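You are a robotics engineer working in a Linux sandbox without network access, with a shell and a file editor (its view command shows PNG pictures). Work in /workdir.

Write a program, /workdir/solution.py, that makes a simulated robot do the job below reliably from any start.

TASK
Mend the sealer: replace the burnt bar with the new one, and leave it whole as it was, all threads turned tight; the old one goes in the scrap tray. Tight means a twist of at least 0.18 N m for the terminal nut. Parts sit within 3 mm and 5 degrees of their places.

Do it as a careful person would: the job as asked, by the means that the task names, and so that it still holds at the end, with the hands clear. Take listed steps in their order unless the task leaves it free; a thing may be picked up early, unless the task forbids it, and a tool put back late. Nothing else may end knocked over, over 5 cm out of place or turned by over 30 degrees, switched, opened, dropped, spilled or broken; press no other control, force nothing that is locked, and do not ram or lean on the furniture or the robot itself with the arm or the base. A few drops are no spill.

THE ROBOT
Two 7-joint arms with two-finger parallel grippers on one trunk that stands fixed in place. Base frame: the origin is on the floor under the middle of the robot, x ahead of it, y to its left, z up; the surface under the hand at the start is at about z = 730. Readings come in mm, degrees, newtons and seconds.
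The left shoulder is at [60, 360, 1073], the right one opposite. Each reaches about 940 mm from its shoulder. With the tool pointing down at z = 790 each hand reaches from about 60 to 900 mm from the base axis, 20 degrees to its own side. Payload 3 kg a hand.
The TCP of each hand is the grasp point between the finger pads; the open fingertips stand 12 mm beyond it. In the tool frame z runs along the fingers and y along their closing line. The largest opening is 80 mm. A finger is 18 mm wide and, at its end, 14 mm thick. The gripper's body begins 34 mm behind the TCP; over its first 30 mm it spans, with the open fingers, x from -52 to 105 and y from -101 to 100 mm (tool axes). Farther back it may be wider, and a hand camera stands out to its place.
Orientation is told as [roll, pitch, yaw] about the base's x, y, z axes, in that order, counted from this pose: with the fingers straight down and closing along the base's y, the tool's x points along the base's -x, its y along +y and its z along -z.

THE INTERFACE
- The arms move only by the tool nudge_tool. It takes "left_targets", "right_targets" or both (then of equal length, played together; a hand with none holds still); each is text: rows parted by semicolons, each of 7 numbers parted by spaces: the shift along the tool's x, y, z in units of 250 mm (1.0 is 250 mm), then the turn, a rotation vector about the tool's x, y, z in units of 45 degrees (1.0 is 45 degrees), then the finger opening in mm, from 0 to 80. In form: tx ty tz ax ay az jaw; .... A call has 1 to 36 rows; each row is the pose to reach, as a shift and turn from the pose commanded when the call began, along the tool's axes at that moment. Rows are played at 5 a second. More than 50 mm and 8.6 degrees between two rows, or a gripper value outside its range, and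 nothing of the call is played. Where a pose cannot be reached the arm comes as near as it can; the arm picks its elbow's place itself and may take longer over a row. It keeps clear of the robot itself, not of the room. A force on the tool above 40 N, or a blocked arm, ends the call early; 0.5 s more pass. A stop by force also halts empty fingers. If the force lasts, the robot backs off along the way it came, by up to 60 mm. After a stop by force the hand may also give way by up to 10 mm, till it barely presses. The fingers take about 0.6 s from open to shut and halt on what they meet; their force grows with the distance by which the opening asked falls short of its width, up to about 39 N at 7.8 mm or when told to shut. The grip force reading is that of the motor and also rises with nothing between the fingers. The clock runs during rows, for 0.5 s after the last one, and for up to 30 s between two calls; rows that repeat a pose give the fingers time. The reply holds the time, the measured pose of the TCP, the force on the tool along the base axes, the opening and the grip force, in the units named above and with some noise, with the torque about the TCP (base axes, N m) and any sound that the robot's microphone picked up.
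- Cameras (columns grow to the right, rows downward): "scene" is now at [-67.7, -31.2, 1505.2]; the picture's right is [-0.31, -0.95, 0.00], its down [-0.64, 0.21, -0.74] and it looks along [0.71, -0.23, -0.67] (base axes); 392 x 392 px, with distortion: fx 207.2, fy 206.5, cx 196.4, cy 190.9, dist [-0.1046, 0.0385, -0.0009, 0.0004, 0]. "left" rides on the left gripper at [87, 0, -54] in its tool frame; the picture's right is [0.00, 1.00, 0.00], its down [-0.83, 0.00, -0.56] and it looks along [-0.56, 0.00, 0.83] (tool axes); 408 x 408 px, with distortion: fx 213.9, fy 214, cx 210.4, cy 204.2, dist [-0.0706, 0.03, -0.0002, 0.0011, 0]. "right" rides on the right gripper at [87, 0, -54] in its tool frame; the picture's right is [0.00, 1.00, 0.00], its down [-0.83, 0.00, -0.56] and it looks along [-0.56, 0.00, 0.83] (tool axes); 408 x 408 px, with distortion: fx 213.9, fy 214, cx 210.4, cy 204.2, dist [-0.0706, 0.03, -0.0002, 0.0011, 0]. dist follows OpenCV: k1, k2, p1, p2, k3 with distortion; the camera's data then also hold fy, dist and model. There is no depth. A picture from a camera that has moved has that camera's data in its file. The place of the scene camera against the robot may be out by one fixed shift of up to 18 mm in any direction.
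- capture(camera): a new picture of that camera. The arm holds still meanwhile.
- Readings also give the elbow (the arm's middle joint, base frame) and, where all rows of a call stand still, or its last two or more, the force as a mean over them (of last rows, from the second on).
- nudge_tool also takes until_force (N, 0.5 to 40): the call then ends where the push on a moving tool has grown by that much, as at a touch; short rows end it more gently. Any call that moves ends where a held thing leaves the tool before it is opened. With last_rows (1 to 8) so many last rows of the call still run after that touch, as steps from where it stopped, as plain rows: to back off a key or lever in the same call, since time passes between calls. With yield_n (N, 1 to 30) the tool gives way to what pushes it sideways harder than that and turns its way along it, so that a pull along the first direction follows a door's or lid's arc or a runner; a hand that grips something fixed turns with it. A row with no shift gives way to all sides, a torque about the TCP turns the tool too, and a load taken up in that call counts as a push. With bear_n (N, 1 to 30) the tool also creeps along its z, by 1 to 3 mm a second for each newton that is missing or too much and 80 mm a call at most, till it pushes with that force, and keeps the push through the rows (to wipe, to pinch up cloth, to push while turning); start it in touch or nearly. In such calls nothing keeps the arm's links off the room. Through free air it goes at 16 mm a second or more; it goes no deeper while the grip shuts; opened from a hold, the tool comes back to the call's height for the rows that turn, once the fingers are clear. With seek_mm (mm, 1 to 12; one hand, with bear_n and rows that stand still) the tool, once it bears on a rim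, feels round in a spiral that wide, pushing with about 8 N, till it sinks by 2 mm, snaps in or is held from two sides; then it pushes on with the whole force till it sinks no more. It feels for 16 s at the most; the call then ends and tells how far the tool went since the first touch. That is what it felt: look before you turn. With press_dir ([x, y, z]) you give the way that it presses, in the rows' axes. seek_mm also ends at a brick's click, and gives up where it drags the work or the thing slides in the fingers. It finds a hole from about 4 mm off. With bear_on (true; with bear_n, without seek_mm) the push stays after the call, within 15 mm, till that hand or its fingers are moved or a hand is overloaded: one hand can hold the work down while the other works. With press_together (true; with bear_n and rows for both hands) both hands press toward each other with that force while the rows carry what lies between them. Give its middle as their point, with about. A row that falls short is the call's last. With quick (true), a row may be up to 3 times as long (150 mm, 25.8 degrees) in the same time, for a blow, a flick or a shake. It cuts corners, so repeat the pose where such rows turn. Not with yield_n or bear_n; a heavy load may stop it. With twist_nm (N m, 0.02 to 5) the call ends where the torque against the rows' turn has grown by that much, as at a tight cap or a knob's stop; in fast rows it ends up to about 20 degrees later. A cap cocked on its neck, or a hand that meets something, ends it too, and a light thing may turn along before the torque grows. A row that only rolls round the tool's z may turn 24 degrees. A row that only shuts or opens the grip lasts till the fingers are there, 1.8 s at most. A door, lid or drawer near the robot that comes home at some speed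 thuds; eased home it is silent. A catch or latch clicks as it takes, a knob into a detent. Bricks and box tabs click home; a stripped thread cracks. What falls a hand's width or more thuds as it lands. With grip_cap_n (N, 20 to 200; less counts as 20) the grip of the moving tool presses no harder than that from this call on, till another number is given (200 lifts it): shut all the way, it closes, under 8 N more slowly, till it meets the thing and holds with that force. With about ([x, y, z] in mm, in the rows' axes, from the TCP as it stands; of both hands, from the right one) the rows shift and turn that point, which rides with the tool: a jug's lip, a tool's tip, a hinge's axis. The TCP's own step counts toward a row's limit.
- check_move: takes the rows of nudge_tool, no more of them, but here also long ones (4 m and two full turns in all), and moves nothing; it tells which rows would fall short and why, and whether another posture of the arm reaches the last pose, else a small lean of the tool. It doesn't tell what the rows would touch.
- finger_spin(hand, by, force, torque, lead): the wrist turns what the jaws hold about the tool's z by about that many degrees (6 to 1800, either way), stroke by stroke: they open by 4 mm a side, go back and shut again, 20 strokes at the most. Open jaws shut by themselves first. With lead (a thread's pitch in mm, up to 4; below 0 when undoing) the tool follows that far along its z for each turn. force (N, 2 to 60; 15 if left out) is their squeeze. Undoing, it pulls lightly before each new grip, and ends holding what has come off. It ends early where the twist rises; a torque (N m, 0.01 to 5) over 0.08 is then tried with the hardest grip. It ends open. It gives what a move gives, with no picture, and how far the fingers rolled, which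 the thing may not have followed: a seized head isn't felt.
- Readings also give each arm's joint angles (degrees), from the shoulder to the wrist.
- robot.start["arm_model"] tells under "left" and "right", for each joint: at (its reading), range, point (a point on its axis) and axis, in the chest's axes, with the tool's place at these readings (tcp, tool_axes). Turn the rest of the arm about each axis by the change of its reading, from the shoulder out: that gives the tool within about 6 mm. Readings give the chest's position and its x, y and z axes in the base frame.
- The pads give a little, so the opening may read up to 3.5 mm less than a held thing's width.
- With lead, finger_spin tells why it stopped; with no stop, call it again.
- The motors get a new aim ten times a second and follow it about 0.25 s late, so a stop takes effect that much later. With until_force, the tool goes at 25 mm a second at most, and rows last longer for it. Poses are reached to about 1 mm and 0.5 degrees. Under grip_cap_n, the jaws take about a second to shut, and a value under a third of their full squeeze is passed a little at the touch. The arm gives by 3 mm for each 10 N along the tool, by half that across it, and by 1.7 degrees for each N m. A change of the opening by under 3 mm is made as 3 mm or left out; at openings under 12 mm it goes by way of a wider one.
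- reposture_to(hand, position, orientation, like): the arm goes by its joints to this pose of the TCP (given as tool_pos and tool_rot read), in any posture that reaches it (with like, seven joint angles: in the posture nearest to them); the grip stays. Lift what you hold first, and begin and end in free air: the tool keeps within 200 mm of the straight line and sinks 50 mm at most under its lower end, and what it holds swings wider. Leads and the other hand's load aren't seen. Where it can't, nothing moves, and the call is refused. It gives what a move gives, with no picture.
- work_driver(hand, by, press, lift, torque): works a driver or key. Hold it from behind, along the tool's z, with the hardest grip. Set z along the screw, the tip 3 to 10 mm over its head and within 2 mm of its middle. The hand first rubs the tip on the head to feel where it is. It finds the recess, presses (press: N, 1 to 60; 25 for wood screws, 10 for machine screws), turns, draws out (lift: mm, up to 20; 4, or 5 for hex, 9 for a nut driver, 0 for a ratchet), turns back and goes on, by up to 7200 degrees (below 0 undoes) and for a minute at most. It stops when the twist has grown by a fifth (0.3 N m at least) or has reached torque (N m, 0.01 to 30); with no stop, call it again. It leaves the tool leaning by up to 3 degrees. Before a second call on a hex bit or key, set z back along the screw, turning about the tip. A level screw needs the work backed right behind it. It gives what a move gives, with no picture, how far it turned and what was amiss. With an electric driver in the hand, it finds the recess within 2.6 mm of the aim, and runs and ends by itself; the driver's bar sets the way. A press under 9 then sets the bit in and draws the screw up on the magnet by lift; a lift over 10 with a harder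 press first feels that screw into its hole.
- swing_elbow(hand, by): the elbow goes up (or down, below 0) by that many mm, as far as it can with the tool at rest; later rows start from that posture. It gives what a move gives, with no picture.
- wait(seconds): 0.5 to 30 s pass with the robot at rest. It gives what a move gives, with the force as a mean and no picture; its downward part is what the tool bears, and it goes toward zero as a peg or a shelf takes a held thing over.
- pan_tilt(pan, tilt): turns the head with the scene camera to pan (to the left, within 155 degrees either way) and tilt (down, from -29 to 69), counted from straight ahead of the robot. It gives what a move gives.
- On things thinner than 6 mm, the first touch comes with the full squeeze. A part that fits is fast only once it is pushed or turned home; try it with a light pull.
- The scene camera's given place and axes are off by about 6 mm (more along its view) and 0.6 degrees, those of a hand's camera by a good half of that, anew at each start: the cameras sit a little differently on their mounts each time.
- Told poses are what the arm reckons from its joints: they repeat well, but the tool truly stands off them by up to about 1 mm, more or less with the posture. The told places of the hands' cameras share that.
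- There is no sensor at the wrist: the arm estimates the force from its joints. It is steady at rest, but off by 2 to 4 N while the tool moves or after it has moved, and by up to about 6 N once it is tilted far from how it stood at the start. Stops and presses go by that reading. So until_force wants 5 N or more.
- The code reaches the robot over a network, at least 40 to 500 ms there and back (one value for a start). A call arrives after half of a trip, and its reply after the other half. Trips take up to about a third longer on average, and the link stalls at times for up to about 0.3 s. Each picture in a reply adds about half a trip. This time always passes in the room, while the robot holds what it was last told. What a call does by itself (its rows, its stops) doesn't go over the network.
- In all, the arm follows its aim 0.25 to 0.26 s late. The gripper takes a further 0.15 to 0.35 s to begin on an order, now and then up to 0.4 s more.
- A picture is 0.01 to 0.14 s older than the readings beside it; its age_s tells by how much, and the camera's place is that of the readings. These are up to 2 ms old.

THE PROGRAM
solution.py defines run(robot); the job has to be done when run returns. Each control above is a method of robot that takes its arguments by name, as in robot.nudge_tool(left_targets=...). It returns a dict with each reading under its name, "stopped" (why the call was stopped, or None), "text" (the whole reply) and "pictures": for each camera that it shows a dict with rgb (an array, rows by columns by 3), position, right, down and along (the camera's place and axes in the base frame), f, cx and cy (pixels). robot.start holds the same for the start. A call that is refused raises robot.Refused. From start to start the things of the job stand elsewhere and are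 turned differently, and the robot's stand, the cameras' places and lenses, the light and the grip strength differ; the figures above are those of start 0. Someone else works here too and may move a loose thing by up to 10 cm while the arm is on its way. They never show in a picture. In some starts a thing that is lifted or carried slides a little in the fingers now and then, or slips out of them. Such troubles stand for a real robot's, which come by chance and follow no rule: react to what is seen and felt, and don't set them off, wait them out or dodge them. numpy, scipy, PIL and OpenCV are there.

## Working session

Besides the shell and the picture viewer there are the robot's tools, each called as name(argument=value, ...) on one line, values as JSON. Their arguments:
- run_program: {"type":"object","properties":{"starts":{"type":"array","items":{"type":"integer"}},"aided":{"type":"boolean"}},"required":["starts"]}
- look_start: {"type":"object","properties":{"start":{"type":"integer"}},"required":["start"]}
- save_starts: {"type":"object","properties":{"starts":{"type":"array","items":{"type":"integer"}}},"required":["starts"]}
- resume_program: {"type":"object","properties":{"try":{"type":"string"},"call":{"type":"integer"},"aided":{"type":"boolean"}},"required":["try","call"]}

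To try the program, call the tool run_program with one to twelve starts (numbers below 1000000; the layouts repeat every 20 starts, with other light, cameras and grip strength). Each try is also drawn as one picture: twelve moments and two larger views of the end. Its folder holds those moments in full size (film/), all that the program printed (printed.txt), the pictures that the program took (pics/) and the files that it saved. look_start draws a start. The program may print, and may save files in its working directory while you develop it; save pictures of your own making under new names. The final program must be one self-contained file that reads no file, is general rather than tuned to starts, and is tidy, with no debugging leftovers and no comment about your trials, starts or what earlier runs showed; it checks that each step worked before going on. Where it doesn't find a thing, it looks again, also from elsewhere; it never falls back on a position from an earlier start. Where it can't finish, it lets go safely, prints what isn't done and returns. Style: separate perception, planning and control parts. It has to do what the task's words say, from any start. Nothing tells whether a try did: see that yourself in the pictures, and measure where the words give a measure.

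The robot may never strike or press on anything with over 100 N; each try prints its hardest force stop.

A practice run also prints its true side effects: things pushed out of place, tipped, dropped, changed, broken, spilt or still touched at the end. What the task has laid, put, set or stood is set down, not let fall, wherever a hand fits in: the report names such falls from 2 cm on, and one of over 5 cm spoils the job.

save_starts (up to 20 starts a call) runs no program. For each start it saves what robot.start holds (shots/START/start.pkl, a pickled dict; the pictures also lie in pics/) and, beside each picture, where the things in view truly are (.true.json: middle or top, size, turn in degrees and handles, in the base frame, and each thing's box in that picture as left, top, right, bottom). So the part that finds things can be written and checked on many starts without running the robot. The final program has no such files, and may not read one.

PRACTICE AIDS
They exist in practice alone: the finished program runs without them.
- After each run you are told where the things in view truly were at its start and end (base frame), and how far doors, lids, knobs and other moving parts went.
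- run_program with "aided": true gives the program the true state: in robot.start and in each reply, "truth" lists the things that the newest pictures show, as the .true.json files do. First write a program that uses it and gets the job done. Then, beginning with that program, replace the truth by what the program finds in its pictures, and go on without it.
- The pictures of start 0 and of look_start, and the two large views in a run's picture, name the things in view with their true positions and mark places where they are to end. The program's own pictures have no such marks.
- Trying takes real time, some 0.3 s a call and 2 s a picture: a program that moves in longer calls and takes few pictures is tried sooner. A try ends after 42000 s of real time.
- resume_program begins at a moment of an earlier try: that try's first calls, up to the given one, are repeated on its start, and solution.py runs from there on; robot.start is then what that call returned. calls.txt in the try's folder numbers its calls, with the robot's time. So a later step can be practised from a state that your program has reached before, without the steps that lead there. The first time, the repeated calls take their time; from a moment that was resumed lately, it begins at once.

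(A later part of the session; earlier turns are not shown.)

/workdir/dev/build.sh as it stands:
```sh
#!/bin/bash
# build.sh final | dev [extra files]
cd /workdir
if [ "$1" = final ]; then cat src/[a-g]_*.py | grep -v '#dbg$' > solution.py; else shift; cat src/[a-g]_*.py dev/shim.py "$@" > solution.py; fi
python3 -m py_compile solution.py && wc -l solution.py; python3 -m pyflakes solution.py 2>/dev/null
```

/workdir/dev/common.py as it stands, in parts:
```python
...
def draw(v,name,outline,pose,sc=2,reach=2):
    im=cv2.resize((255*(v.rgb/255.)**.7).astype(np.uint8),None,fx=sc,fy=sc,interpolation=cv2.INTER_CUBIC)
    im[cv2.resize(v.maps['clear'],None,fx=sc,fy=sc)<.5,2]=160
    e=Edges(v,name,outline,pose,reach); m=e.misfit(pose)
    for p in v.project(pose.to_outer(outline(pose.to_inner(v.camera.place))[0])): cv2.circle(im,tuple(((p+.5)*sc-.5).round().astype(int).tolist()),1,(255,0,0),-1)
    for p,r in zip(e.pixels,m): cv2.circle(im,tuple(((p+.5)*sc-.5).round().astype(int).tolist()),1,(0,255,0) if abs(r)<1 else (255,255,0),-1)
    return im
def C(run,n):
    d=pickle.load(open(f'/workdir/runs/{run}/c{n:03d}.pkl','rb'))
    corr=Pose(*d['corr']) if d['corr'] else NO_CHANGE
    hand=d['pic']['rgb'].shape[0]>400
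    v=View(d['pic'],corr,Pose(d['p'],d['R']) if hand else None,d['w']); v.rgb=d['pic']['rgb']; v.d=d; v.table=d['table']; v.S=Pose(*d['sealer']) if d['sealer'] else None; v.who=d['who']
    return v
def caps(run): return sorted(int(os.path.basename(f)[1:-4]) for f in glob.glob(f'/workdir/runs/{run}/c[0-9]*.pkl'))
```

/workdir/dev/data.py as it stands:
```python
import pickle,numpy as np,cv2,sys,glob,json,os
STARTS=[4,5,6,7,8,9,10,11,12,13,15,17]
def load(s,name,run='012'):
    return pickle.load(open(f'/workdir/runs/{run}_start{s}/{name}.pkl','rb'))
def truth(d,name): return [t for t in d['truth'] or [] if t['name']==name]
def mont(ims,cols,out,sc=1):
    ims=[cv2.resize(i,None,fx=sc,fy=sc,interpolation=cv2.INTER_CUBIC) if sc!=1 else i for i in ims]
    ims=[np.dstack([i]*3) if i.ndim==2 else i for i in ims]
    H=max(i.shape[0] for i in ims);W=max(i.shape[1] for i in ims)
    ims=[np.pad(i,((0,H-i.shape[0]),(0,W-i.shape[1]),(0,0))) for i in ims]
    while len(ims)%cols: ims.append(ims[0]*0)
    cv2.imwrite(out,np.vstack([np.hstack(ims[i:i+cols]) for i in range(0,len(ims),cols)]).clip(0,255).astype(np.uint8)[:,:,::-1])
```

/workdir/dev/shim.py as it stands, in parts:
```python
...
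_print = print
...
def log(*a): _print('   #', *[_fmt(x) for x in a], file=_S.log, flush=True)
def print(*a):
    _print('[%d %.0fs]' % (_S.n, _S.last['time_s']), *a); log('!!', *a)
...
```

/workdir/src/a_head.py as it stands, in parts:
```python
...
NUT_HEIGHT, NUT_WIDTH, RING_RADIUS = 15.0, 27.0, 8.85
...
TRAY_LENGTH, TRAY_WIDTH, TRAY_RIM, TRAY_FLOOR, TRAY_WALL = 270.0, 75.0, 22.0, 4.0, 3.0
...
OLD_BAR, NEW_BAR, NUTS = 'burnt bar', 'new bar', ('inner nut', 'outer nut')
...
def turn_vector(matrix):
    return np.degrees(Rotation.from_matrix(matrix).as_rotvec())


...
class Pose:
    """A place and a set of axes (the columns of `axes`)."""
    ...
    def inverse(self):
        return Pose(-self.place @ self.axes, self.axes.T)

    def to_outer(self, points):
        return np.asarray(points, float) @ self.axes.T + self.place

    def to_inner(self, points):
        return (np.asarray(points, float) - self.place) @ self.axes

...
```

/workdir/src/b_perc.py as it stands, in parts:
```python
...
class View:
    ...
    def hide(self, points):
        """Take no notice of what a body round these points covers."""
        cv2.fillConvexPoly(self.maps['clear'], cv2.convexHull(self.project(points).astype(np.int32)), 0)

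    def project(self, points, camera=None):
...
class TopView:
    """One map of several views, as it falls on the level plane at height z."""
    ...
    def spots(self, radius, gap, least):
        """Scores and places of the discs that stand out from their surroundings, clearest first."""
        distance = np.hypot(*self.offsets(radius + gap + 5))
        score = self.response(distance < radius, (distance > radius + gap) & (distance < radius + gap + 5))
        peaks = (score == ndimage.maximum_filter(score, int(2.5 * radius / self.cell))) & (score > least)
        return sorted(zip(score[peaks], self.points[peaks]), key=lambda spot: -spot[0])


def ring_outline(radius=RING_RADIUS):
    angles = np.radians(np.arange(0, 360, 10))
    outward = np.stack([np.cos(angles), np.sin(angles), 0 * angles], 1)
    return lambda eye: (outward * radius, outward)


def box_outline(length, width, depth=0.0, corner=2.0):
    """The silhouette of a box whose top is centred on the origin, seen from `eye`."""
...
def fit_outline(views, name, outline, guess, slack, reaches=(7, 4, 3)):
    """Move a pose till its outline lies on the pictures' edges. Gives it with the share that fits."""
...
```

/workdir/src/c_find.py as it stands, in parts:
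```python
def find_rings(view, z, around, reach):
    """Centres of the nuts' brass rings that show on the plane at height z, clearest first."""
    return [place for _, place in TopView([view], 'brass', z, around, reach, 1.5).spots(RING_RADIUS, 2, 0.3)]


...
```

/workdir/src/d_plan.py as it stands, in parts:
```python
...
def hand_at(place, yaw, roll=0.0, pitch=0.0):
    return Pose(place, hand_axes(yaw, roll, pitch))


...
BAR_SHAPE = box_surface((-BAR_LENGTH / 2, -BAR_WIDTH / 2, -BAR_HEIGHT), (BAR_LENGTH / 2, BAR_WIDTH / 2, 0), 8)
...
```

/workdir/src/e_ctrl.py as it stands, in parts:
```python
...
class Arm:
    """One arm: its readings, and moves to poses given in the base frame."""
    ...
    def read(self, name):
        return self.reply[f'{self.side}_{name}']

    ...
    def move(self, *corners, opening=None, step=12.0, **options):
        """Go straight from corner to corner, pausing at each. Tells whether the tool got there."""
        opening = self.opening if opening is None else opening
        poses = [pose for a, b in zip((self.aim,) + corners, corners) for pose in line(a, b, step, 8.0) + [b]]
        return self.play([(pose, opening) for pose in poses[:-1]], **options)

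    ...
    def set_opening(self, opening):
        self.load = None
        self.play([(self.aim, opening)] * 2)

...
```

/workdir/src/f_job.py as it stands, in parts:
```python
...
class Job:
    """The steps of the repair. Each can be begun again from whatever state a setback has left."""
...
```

View /workdir/v/a.png

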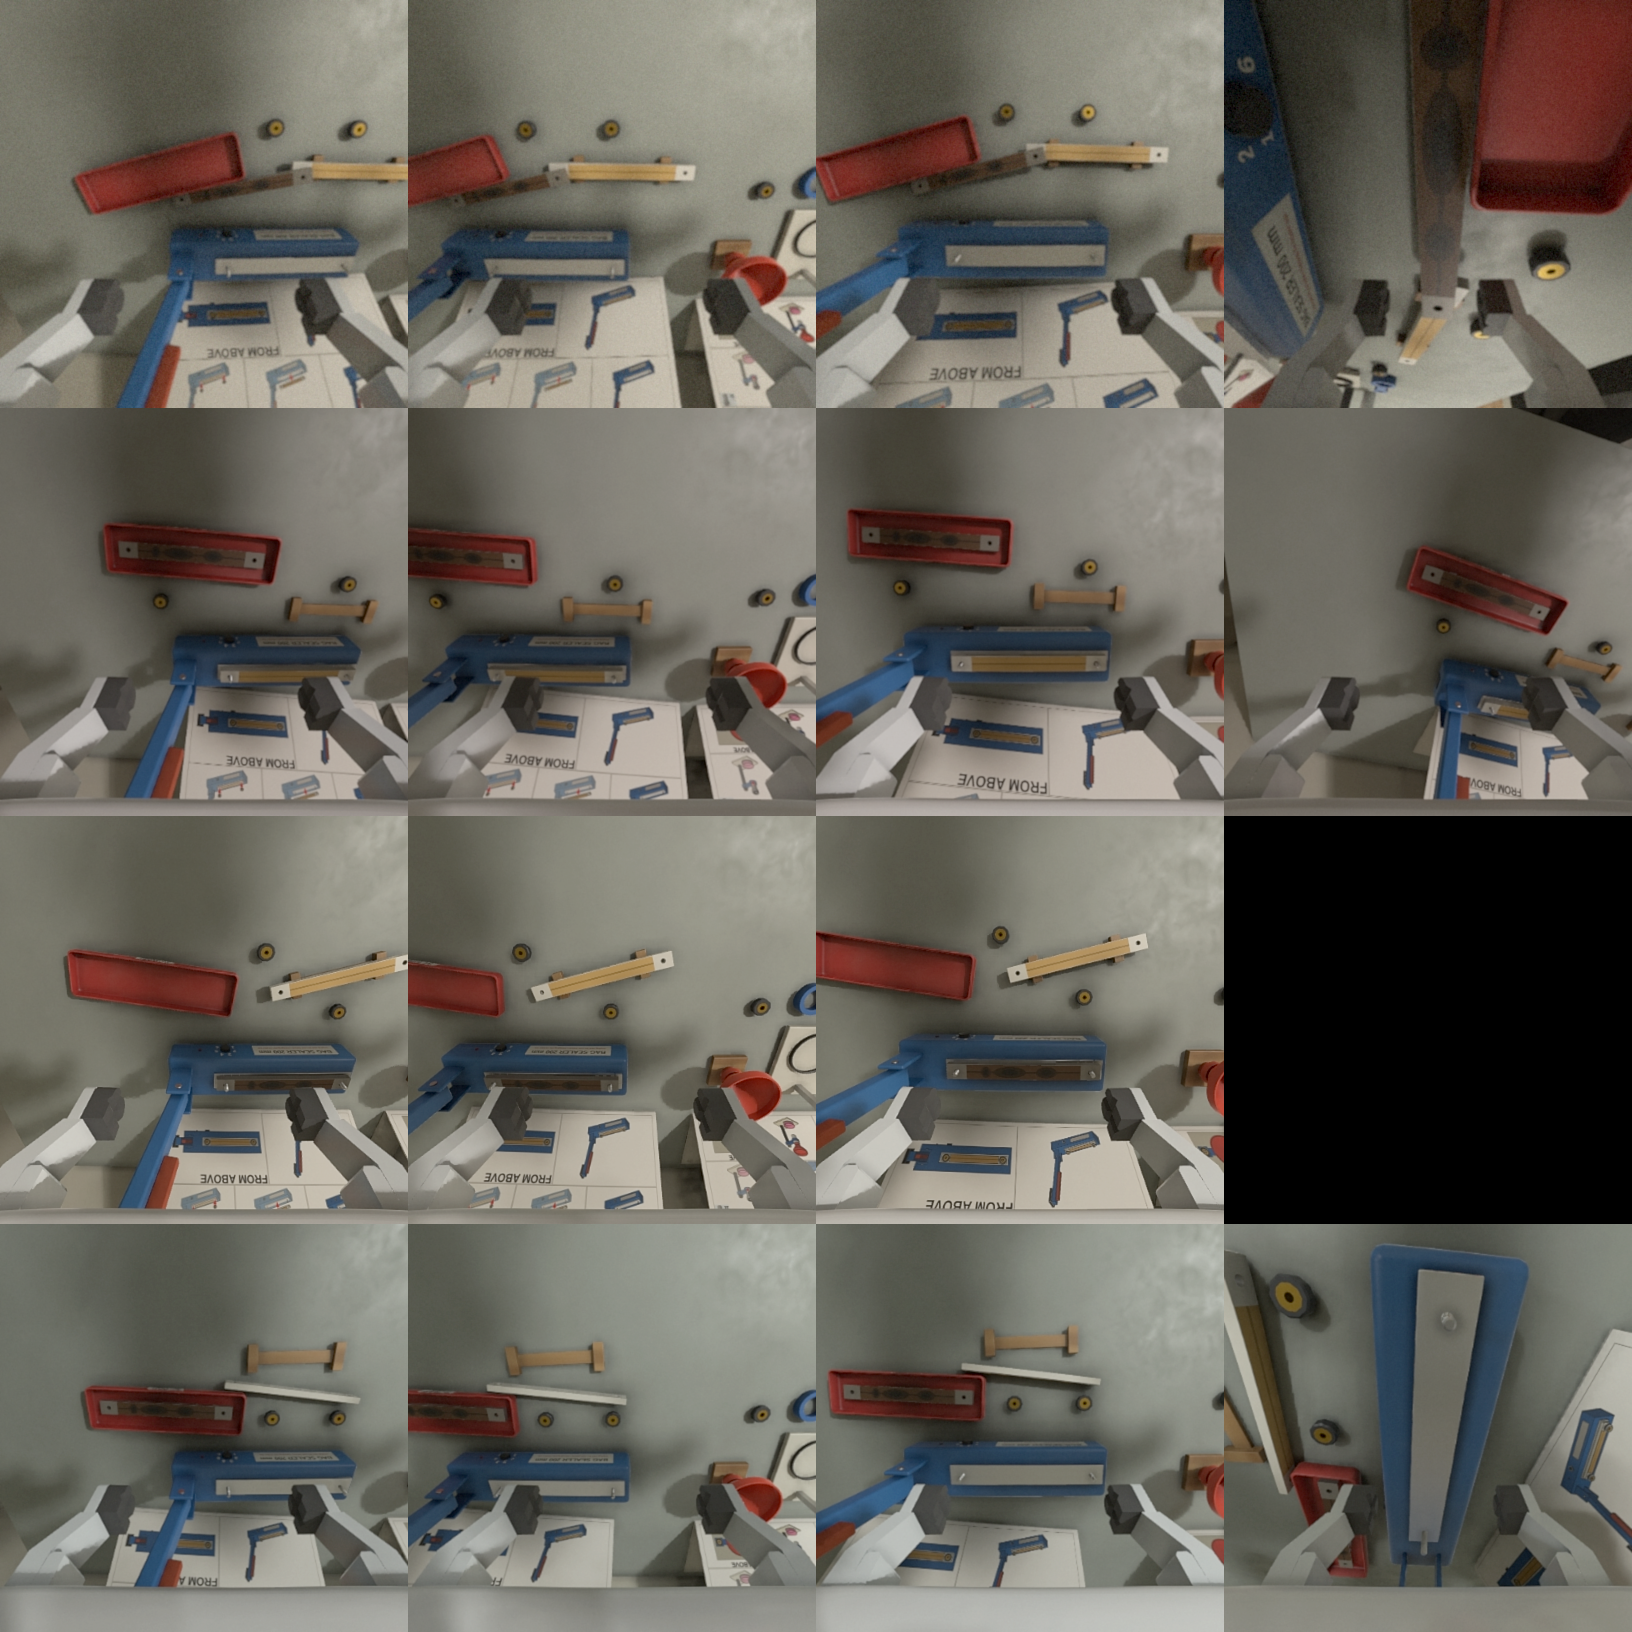

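```bash
cd /workdir; cat > /tmp/x1.py <<'E'

def _experiment(robot):
    job = Job(robot); arm = job.arm
    arm.move(hand_at((520, -200, 950), 0), step=30.)
    r = robot.reposture_to(hand='left', position=[520, 110, 1010], orientation=[0, -56, -90])
    _print(r['left_tool_pos'], r['left_tool_rot'], r['left_joint angles'])
    for op in (0., 40., 80.):
        for yaw in (0, 45, 90, -90) if op == 40 else (0, 90):
            arm.move(hand_at((520, -200, 950), yaw), opening=op); arm.set_opening(op)
            robot.capture(camera='left')
    arm.move(hand_at((520, -300, 1000), 0), step=30.)
    for name, hand, pos, ori in (('l', 'left', [480, 80, 1000], [-90, 0, 0]), ('r', 'right', [480, -80, 1000], [90, 0, 0])):
        try:
            r = robot.reposture_to(hand=hand, position=pos, orientation=ori)
            _print(name, r[hand + '_tool_pos'], r[hand + '_tool_rot'], r[hand + '_joint angles'], r['stopped'])
        except robot.Refused as e: _print(name, e)
    robot.capture(camera='scene')
    for roll in (0, 2):
        try:
            r = robot.check_move(left_targets=f'0 0 0 0 0 {roll} 40; 0 0 0.4 0 0 {roll} 40; 0 0 0.5 0 0 {roll} 40; 0 0 0.55 0 0 {roll} 40; 0 0 0.6 0 0 {roll} 40; 0 0 0.64 0 0 {roll} 40')
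            _print(r['text'][:600])
        except robot.Refused as e: _print(e)
E
dev/build.sh dev /tmp/x1.py
```

```text
1328 solution.py
```

run_program(starts=[21])

```text
start 21: the program ran to its end; ended at 60 s after 32 calls; force stops 0; side effects: none; picture: runs/022_start21/film.png
truly, at the start (base frame, mm): new bar middle [595.0, -58.0, 747.0], turned -92.0 degrees; terminal nut middle [688.0, -45.0, 811.0], turned -90.0 degrees; terminal nut middle [688.0, -245.0, 811.0], turned -90.0 degrees; burnt bar middle [688.0, -145.0, 799.0], turned -90.0 degrees; sealer scrap top [497.0, -307.0, 734.0], turned -95.0 degrees; sealer press arm middle [688.0, -348.0, 987.0], turned to 100.0 degrees (shut 0.0, open 100.0); filling funnel middle [708.0, 190.0, 782.0], turned -90.0 degrees; scrap tray middle [497.0, -307.0, 741.0], turned -95.0 degrees; bar rest middle [595.0, -58.0, 736.0], turned -92.0 degrees; funnel rest middle [708.0, 190.0, 745.0], turned -90.0 degrees; sealer leaflet middle [895.0, -120.0, 863.0], turned -97.0 degrees; bag sealer middle [685.0, -181.0, 788.0], turned -90.0 degrees; thumb nut middle [568.0, 220.0, 737.0], turned -90.0 degrees; filling stand base middle [688.0, 350.0, 819.0], turned -90.0 degrees
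truly, at the end (base frame, mm): new bar middle [595.0, -58.0, 747.0], turned -92.0 degrees; terminal nut middle [688.0, -45.0, 811.0], turned -90.0 degrees; terminal nut middle [688.0, -245.0, 811.0], turned -90.0 degrees; burnt bar middle [688.0, -145.0, 799.0], turned -90.0 degrees; sealer scrap top [497.0, -307.0, 734.0], turned -95.0 degrees; bar rest middle [595.0, -58.0, 736.0], turned -92.0 degrees; thumb nut middle [568.0, 220.0, 737.0], turned -90.0 degrees; filling funnel middle [708.0, 190.0, 782.0], turned -90.0 degrees; bag sealer middle [685.0, -181.0, 788.0], turned -90.0 degrees; sealer press arm middle [688.0, -348.0, 987.0], turned to 100.0 degrees (shut 0.0, open 100.0); scrap tray middle [497.0, -307.0, 741.0], turned -95.0 degrees; funnel rest middle [708.0, 190.0, 745.0], turned -90.0 degrees; ring arm middle [553.0, 348.0, 738.0], turned 0.0 degrees; filling stand base middle [688.0, 350.0, 819.0], turned -90.0 degrees; sealer leaflet middle [895.0, -120.0, 863.0], turned -97.0 degrees
truly, parts that move: sealer press arm turns from 0 (shut) to 100 (open) degrees: 100 at the start, 100 to 100 on the way, 100 at the end
[520.2, 110.2, 1010.0] [0.1, -55.9, -90.0] [10.7, -0.7, 4.8, 136.9, 74.2, 56.0, -126.7]
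l [480.6, 80.7, 1000.0] [-90.1, 0.1, 0.0] [1.5, 8.5, 9.5, 142.7, 98.9, 83.7, -61.6] None
r [480.4, -79.9, 1000.3] [90.0, 0.1, -0.1] [-3.7, 8.6, 14.9, 142.8, 98.8, 82.8, -61.7] None
every row is in reach
every row is in reach
```

```bash
cd /workdir; cat > /tmp/a3.py <<'E'
exec(open('/workdir/dev/common.py').read())
ims=[]
run='022_start21'
for n in caps(run):
    v=C(run,n); im=(255*(v.rgb/255.)**.7).astype(np.uint8)
    if im.shape[0]>400:
        T=Pose(v.d['p'],v.d['R']); sc=3
        im=cv2.resize(im,None,fx=sc,fy=sc,interpolation=cv2.INTER_CUBIC)
        eye=T.to_inner(v.told.place); ax=0 if abs(eye[1])>abs(eye[0]) else 1
        for a in range(-120,121,20):
            for z in (12,0,-20,-34,-50,-64,-80,-100,-120,-140):
                p=np.zeros(3); p[ax]=a; p[2]=z
                q=(v.project(T.to_outer([p]),v.told)[0]+.5)*sc
                cv2.circle(im,tuple(q.astype(int).tolist()),2,(255,0,0) if z in(0,-34) or a==0 else (0,255,0),-1)
        im=im[330:830,330:930]
        print(n,eye,v.d['w'])
    ims.append(im)
mont(ims,3,'v/a.png')
E
python3 /tmp/a3.py
```

```text
5 [ -0.5 402.9 -16.3] 0.0
8 [-402.87    0.16  -17.2 ] 0.0
11 [ -0.96 402.27 -17.  ] 40.0
14 [-283.15  285.93  -16.3 ] 40.0
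17 [-403.32   -1.81  -15.9 ] 40.0
20 [403.5   0.3 -16.6] 40.0
23 [  1.56 402.33 -16.09] 80.1
26 [-402.83   -1.33  -15.39] 80.1
```

View /workdir/v/a.png

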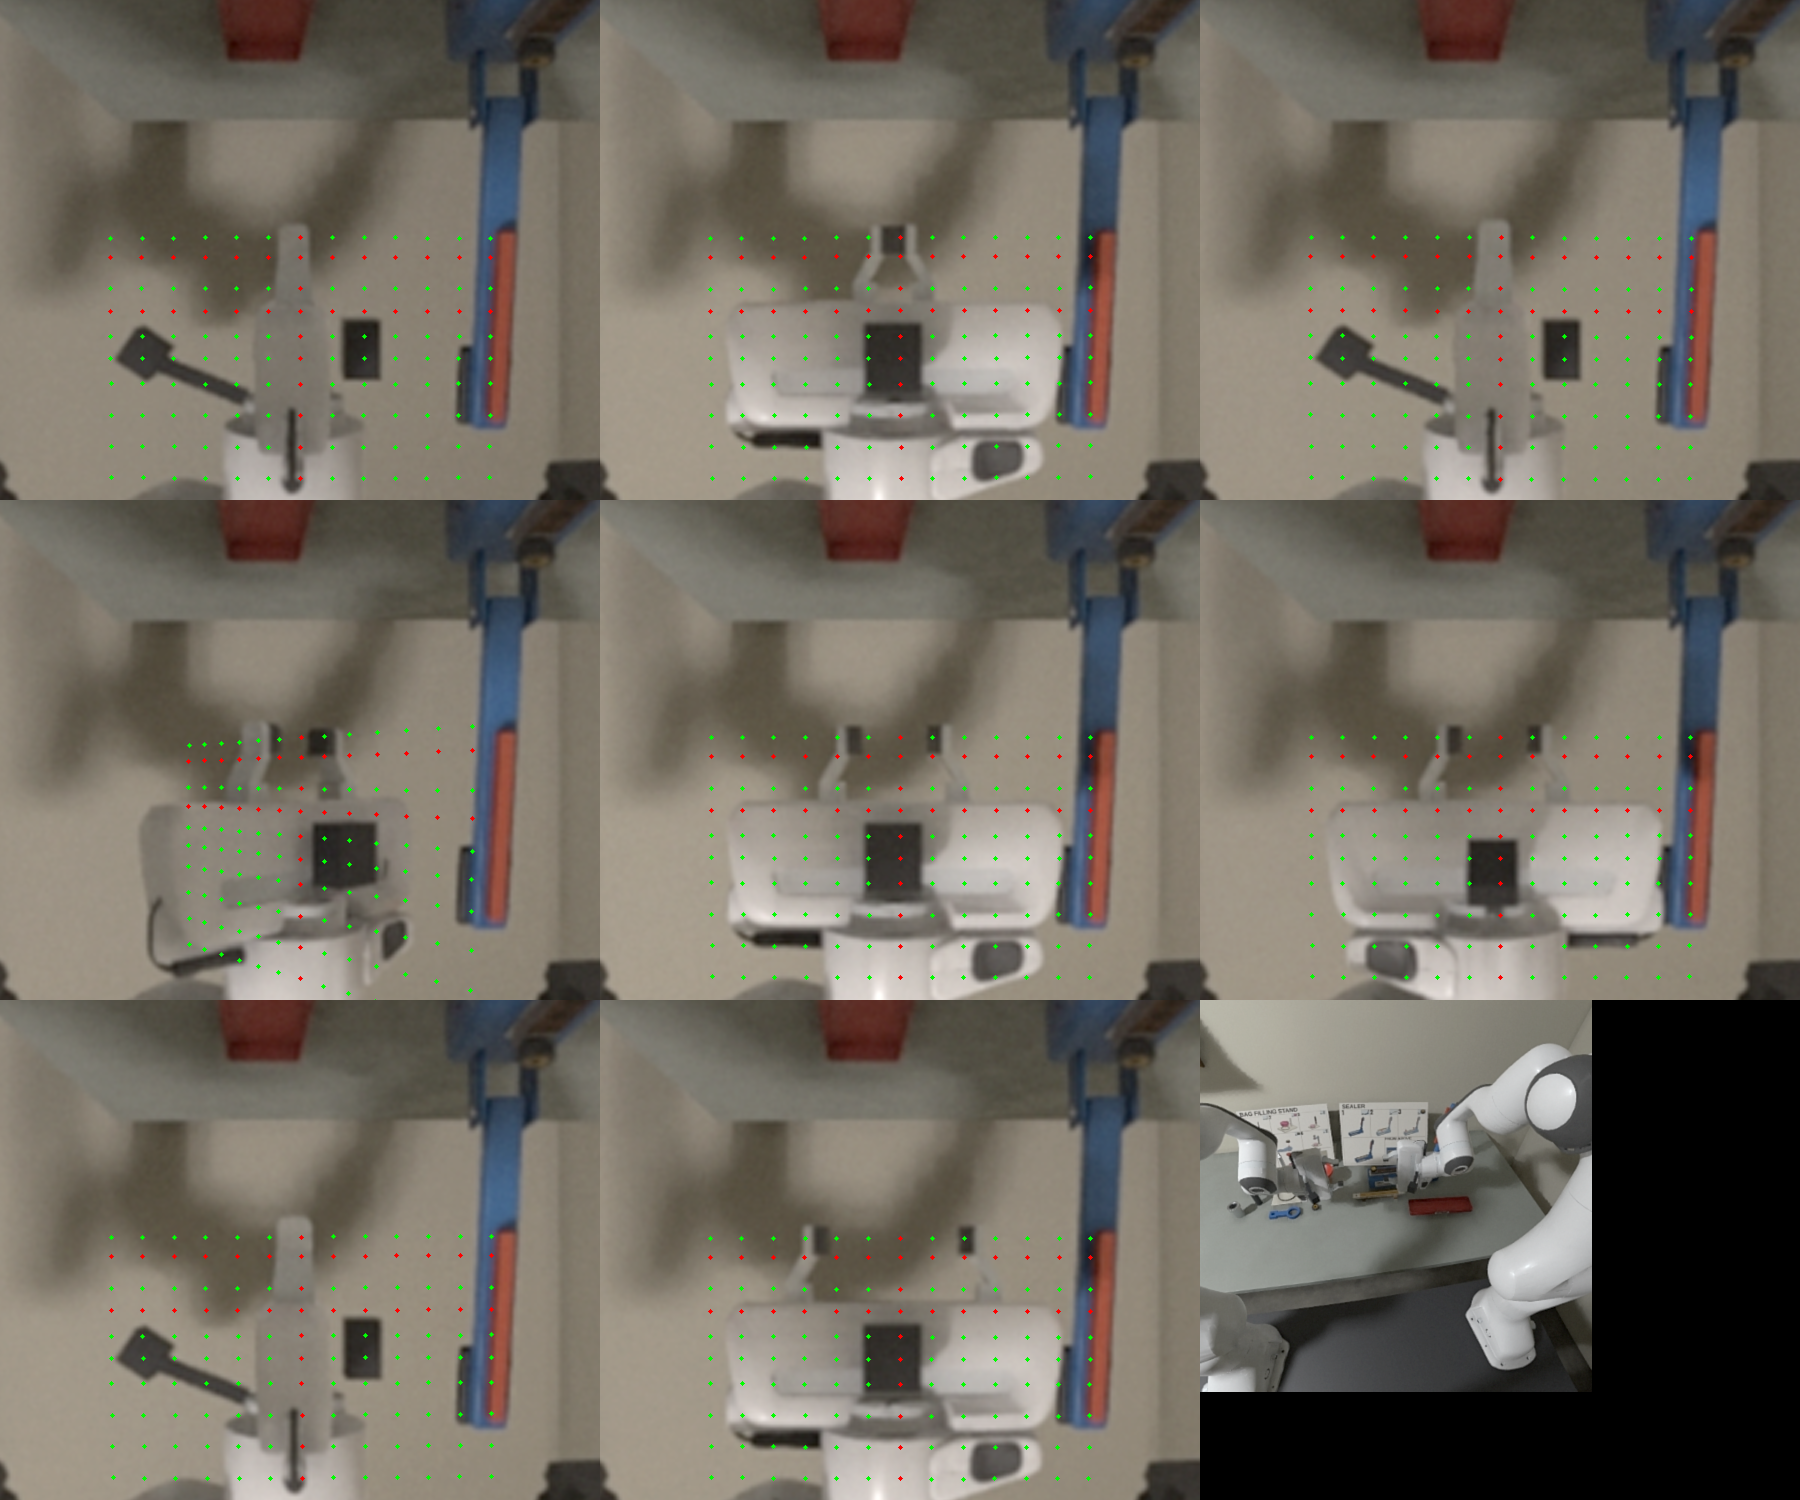

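```bash
cd /workdir; grep -h "grip<fetch_bar\|bar in hand" runs/021_start21/trace.txt | cut -c1-150 | head -6; grep -h "# tray \[" runs/021_start2[49]/trace.txt | head -5; cat > /tmp/a1.py <<'E'
exec(open('/workdir/dev/common.py').read())
ims=[]
for run in ('021_start24','021_start29','021_start22'):
    for n in caps(run):
        v=C(run,n)
        if 'lay_in_tray' in v.who:
            ih=Pose(*v.d['in_hand'])
            v.hide(v.tool.to_outer(ih.to_outer(BAR_SHAPE)*[1,1.25,1]))
            ims.append(draw(v,'ruddy',box_outline(TRAY_LENGTH, TRAY_WIDTH, TRAY_RIM, corner=10),Pose(*v.d['tray']),sc=1,reach=3)); break
v=C('021_start32',289); P=Pose(*v.d['loose'][NUTS[0]]); print(P.place, find_rings(v,P.place[2],P.place,25), TopView([v], 'brass', P.place[2], P.place, 25, 1.5).spots(RING_RADIUS, 2, 0.05))
ims.append(draw(v,'warm',ring_outline(),P,sc=1,reach=3))
print(fit_outline([v], 'warm', ring_outline(), P, [5, 5, 0, 0, 0, 0])[1])
mont(ims,4,'v/a.png')
E
python3 /tmp/a1.py
```

```text
137 499.8 nudge set_opening<grip<fetch_bar<fit_new_bar  [594.9, -89.6, 752.9] [-9.2, -0.3, 87.9] F [0.1, -0.3, 1.1] T 0.21 w 24.4  
   # bar in hand [-32.95  -0.64   2.42] [8.84 0.66 0.47] 0.96
   # bar in hand [-33.6   -1.73  -2.08] [ 8.23 -3.1  -0.2 ] 1.00
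   # bar in hand [-33.06  -0.78   2.82] [ 3.16  2.29 -0.87] 1.00
   # bar in hand [-33.21  -0.48   4.4 ] [ 1.59  4.5  -0.63] 1.00
   # bar in hand [-33.34  -0.39   4.85] [ 1.67  4.69 -0.56] 1.00
   # tray [ 531.32 -403.07  752.  ] 106.85 0.84
   # tray [ 534.4 -402.1  752. ] 106.28 0.00
   # tray [ 531.84 -403.8   752.  ] 107.00 0.81
   # tray [ 531.94 -403.86  752.  ] 106.86 0.00
   # tray [ 532.07 -403.75  752.  ] 107.22 0.76
[528.27 -95.14 745.6 ] [] []
0.1998027873959936
```

View /workdir/v/a.png

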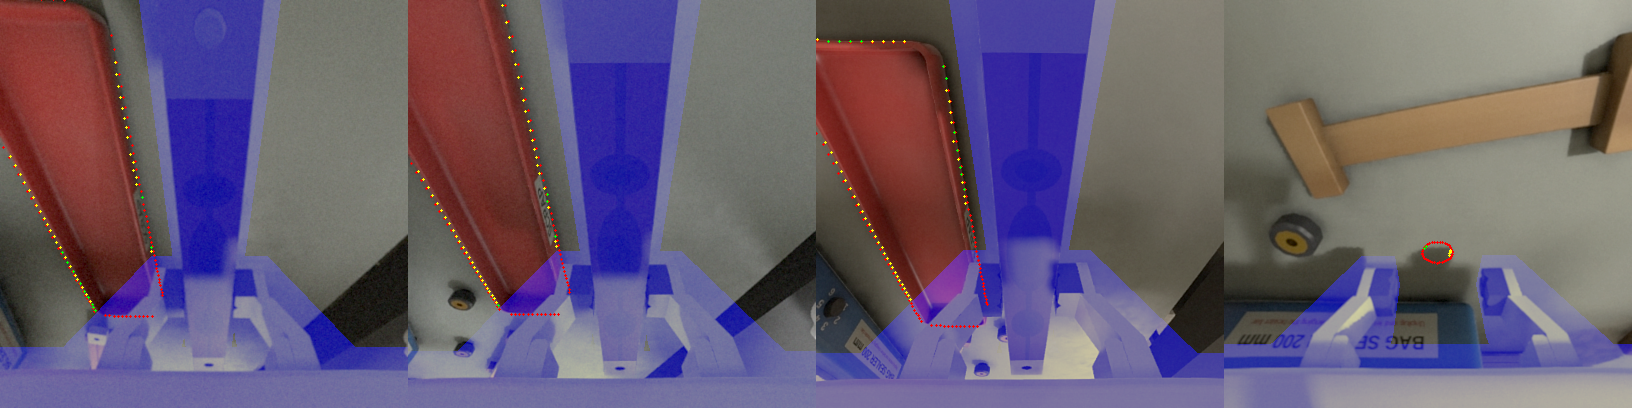

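```bash
cd /workdir; ls runs | tail -3; grep -n "rings" runs/021_start32/trace.txt | cut -c1-120; grep -n "set down" runs/021_start32/trace.txt | cut -c1-100; cat > /tmp/a4.py <<'E'
exec(open('/workdir/dev/common.py').read())
for run in ('015_start5','018_start5','015_start9','017_start9','015_start8','015_start19','015_start3','015_start13'):
    print(run, sorted(os.listdir(f'/workdir/runs/{run}'))[-14:])
E
python3 /tmp/a4.py | cut -c1-330
```

```text
021_start32
021_start33
022_start21
45:   # rings ([ 671.22 -319.62  745.6 ] [678.72 121.38 745.6 ])
148:   # rings ([528.28 -96.22 745.6 ] [526.78 -25.72 745.6 ])
344:   # rings ([ 520.07 -179.01  745.6 ])
365:   # rings ([ 520.16 -180.61  745.6 ])
386:   # rings ([ 520.13 -180.48  745.6 ])
407:   # rings ([ 520.12 -179.19  745.6 ])
428:   # rings ([ 520.07 -180.44  745.6 ])
78:   # set down inner nut True [ 0.18 -0.63 -0.13]
113:   # set down outer nut True [ 0.77  0.63 -0.12]
134:   # set down burnt bar True [-0.02  0.03 -0.1 ]
015_start5 ['c019.pkl', 'c021.pkl', 'c023.pkl', 'c025.pkl', 'c048.pkl', 'c053.pkl', 'c054.pkl', 'calls.txt', 'film', 'film.png', 'pics', 'printed.txt', 'solution.py', 'trace.txt']
018_start5 ['c001.pkl', 'c003.pkl', 'c005.pkl', 'c007.pkl', 'c009.pkl', 'calls.txt', 'film', 'film.png', 'pics', 'printed.txt', 'solution.py', 'trace.txt']
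015_start9 ['c019.pkl', 'c021.pkl', 'c023.pkl', 'c025.pkl', 'c047.pkl', 'c052.pkl', 'c053.pkl', 'calls.txt', 'film', 'film.png', 'pics', 'printed.txt', 'solution.py', 'trace.txt']
017_start9 ['c001.pkl', 'c003.pkl', 'c005.pkl', 'c007.pkl', 'c009.pkl', 'calls.txt', 'film', 'film.png', 'pics', 'printed.txt', 'solution.py', 'trace.txt']
015_start8 ['c019.pkl', 'c021.pkl', 'c023.pkl', 'c025.pkl', 'c051.pkl', 'c056.pkl', 'c057.pkl', 'calls.txt', 'film', 'film.png', 'pics', 'printed.txt', 'solution.py', 'trace.txt']
015_start19 ['c019.pkl', 'c021.pkl', 'c023.pkl', 'c025.pkl', 'c045.pkl', 'c050.pkl', 'c051.pkl', 'calls.txt', 'film', 'film.png', 'pics', 'printed.txt', 'solution.py', 'trace.txt']
015_start3 ['c189.pkl', 'c192.pkl', 'c195.pkl', 'c200.pkl', 'c205.pkl', 'c207.pkl', 'c228.pkl', 'calls.txt', 'film', 'film.png', 'pics', 'printed.txt', 'solution.py', 'trace.txt']
015_start13 ['c106.pkl', 'c115.pkl', 'c120.pkl', 'c124.pkl', 'c128.pkl', 'c139.pkl', 'c140.pkl', 'calls.txt', 'film', 'film.png', 'pics', 'printed.txt', 'solution.py', 'trace.txt']
```

```bash
cd /workdir; cat > /tmp/x2.py <<'E'

def _experiment(robot):
    job = Job(robot); arm = job.arm
    left = Arm(robot, 'left'); left.move(Pose([420, 330, 1080], left.aim.axes), step=30.0)
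    arm.move(hand_at((500, -200, 900), 0), step=30.)
    for x, y in ((380, -120), (480, -420), (480, -150), (520, 60), (600, -300), (620, -20)):
        out = []
        for yaw in (-90, -45, 0, 45, 90, 135, 180):
            s = ''
            for roll, pitch in ((0, -30), (0, 30), (0, 48), (-28, 0), (28, 0)):
                poses = [hand_at((500, -200, 900), yaw / 2), hand_at((x, y, 800), yaw), hand_at((x, y, 800), yaw, roll, pitch), hand_at((x, y, 746), yaw, roll, pitch)]
                steps = [arm.aim.inverse() @ p for p in poses]
                text = '; '.join(' '.join(f'{v:.5f}' for v in (*t.place / 250, *turn_vector(t.axes) / 45, 40)) for t in steps)
                try:
                    r = robot.check_move(right_targets=text)['text']
                except robot.Refused as e: r = 'R' + str(e)
                s += '.' if 'every row' in r else 'R' if r[0] == 'R' else 'X'
                if 'every row' not in r: log(x, y, yaw, roll, pitch, r[:300])
            out.append(f'{yaw}:{s}')
        _print(x, y, *out)
E
dev/build.sh dev /tmp/x2.py
```

```text
1326 solution.py
```

run_program(starts=[22], aided=true)

```text
start 22: the program ran to its end; ended at 50 s after 212 calls; force stops 0; side effects: none; picture: runs/023_start22/film.png
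truly, at the start (base frame, mm): new bar middle [568.0, -56.0, 747.0], turned -109.0 degrees; terminal nut middle [688.0, -45.0, 811.0], turned -90.0 degrees; terminal nut middle [688.0, -245.0, 811.0], turned -90.0 degrees; burnt bar middle [688.0, -145.0, 799.0], turned -90.0 degrees; sealer scrap top [530.0, -330.0, 734.0], turned -89.0 degrees; sealer press arm middle [688.0, -348.0, 987.0], turned to 100.0 degrees (shut 0.0, open 100.0); scrap tray middle [530.0, -330.0, 741.0], turned -89.0 degrees; bar rest middle [568.0, -56.0, 736.0], turned -109.0 degrees; bag sealer middle [685.0, -181.0, 788.0], turned -90.0 degrees; thumb nut middle [568.0, 220.0, 737.0], turned -90.0 degrees
truly, at the end (base frame, mm): new bar middle [568.0, -56.0, 747.0], turned -109.0 degrees; terminal nut middle [688.0, -45.0, 811.0], turned -90.0 degrees; terminal nut middle [688.0, -245.0, 811.0], turned -90.0 degrees; burnt bar middle [688.0, -145.0, 799.0], turned -90.0 degrees; sealer scrap top [530.0, -330.0, 734.0], turned -89.0 degrees; scrap tray middle [530.0, -330.0, 741.0], turned -89.0 degrees; bar rest middle [568.0, -56.0, 736.0], turned -109.0 degrees; bag sealer middle [685.0, -181.0, 788.0], turned -90.0 degrees; sealer press arm middle [688.0, -348.0, 987.0], turned to 100.0 degrees (shut 0.0, open 100.0); ring arm middle [553.0, 348.0, 738.0], turned 0.0 degrees; sealer leaflet middle [866.0, -189.0, 863.0], turned -83.0 degrees; spacer sleeve middle [633.0, 475.0, 797.0], turned -90.0 degrees; thumb nut middle [568.0, 220.0, 737.0], turned -90.0 degrees; bag spout middle [578.0, 545.0, 763.0], turned -90.0 degrees; filling stand base middle [688.0, 350.0, 819.0], turned -90.0 degrees; filling funnel middle [708.0, 190.0, 782.0], turned -90.0 degrees
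truly, parts that move: sealer press arm turns from 0 (shut) to 100 (open) degrees: 100 at the start, 100 to 100 on the way, 100 at the end
380 -120 -90:..... -45:..... 0:..... 45:..... 90:..... 135:..... 180:.....
480 -420 -90:..... -45:..... 0:..... 45:..... 90:..... 135:..... 180:..X..
480 -150 -90:..... -45:..... 0:..... 45:..... 90:..... 135:..... 180:.....
520 60 -90:..... -45:..... 0:..... 45:..X.. 90:..... 135:..... 180:.....
600 -300 -90:..... -45:..... 0:..... 45:..... 90:..... 135:..... 180:.....
620 -20 -90:..... -45:..... 0:..X.. 45:..X.. 90:..... 135:..... 180:.....
```

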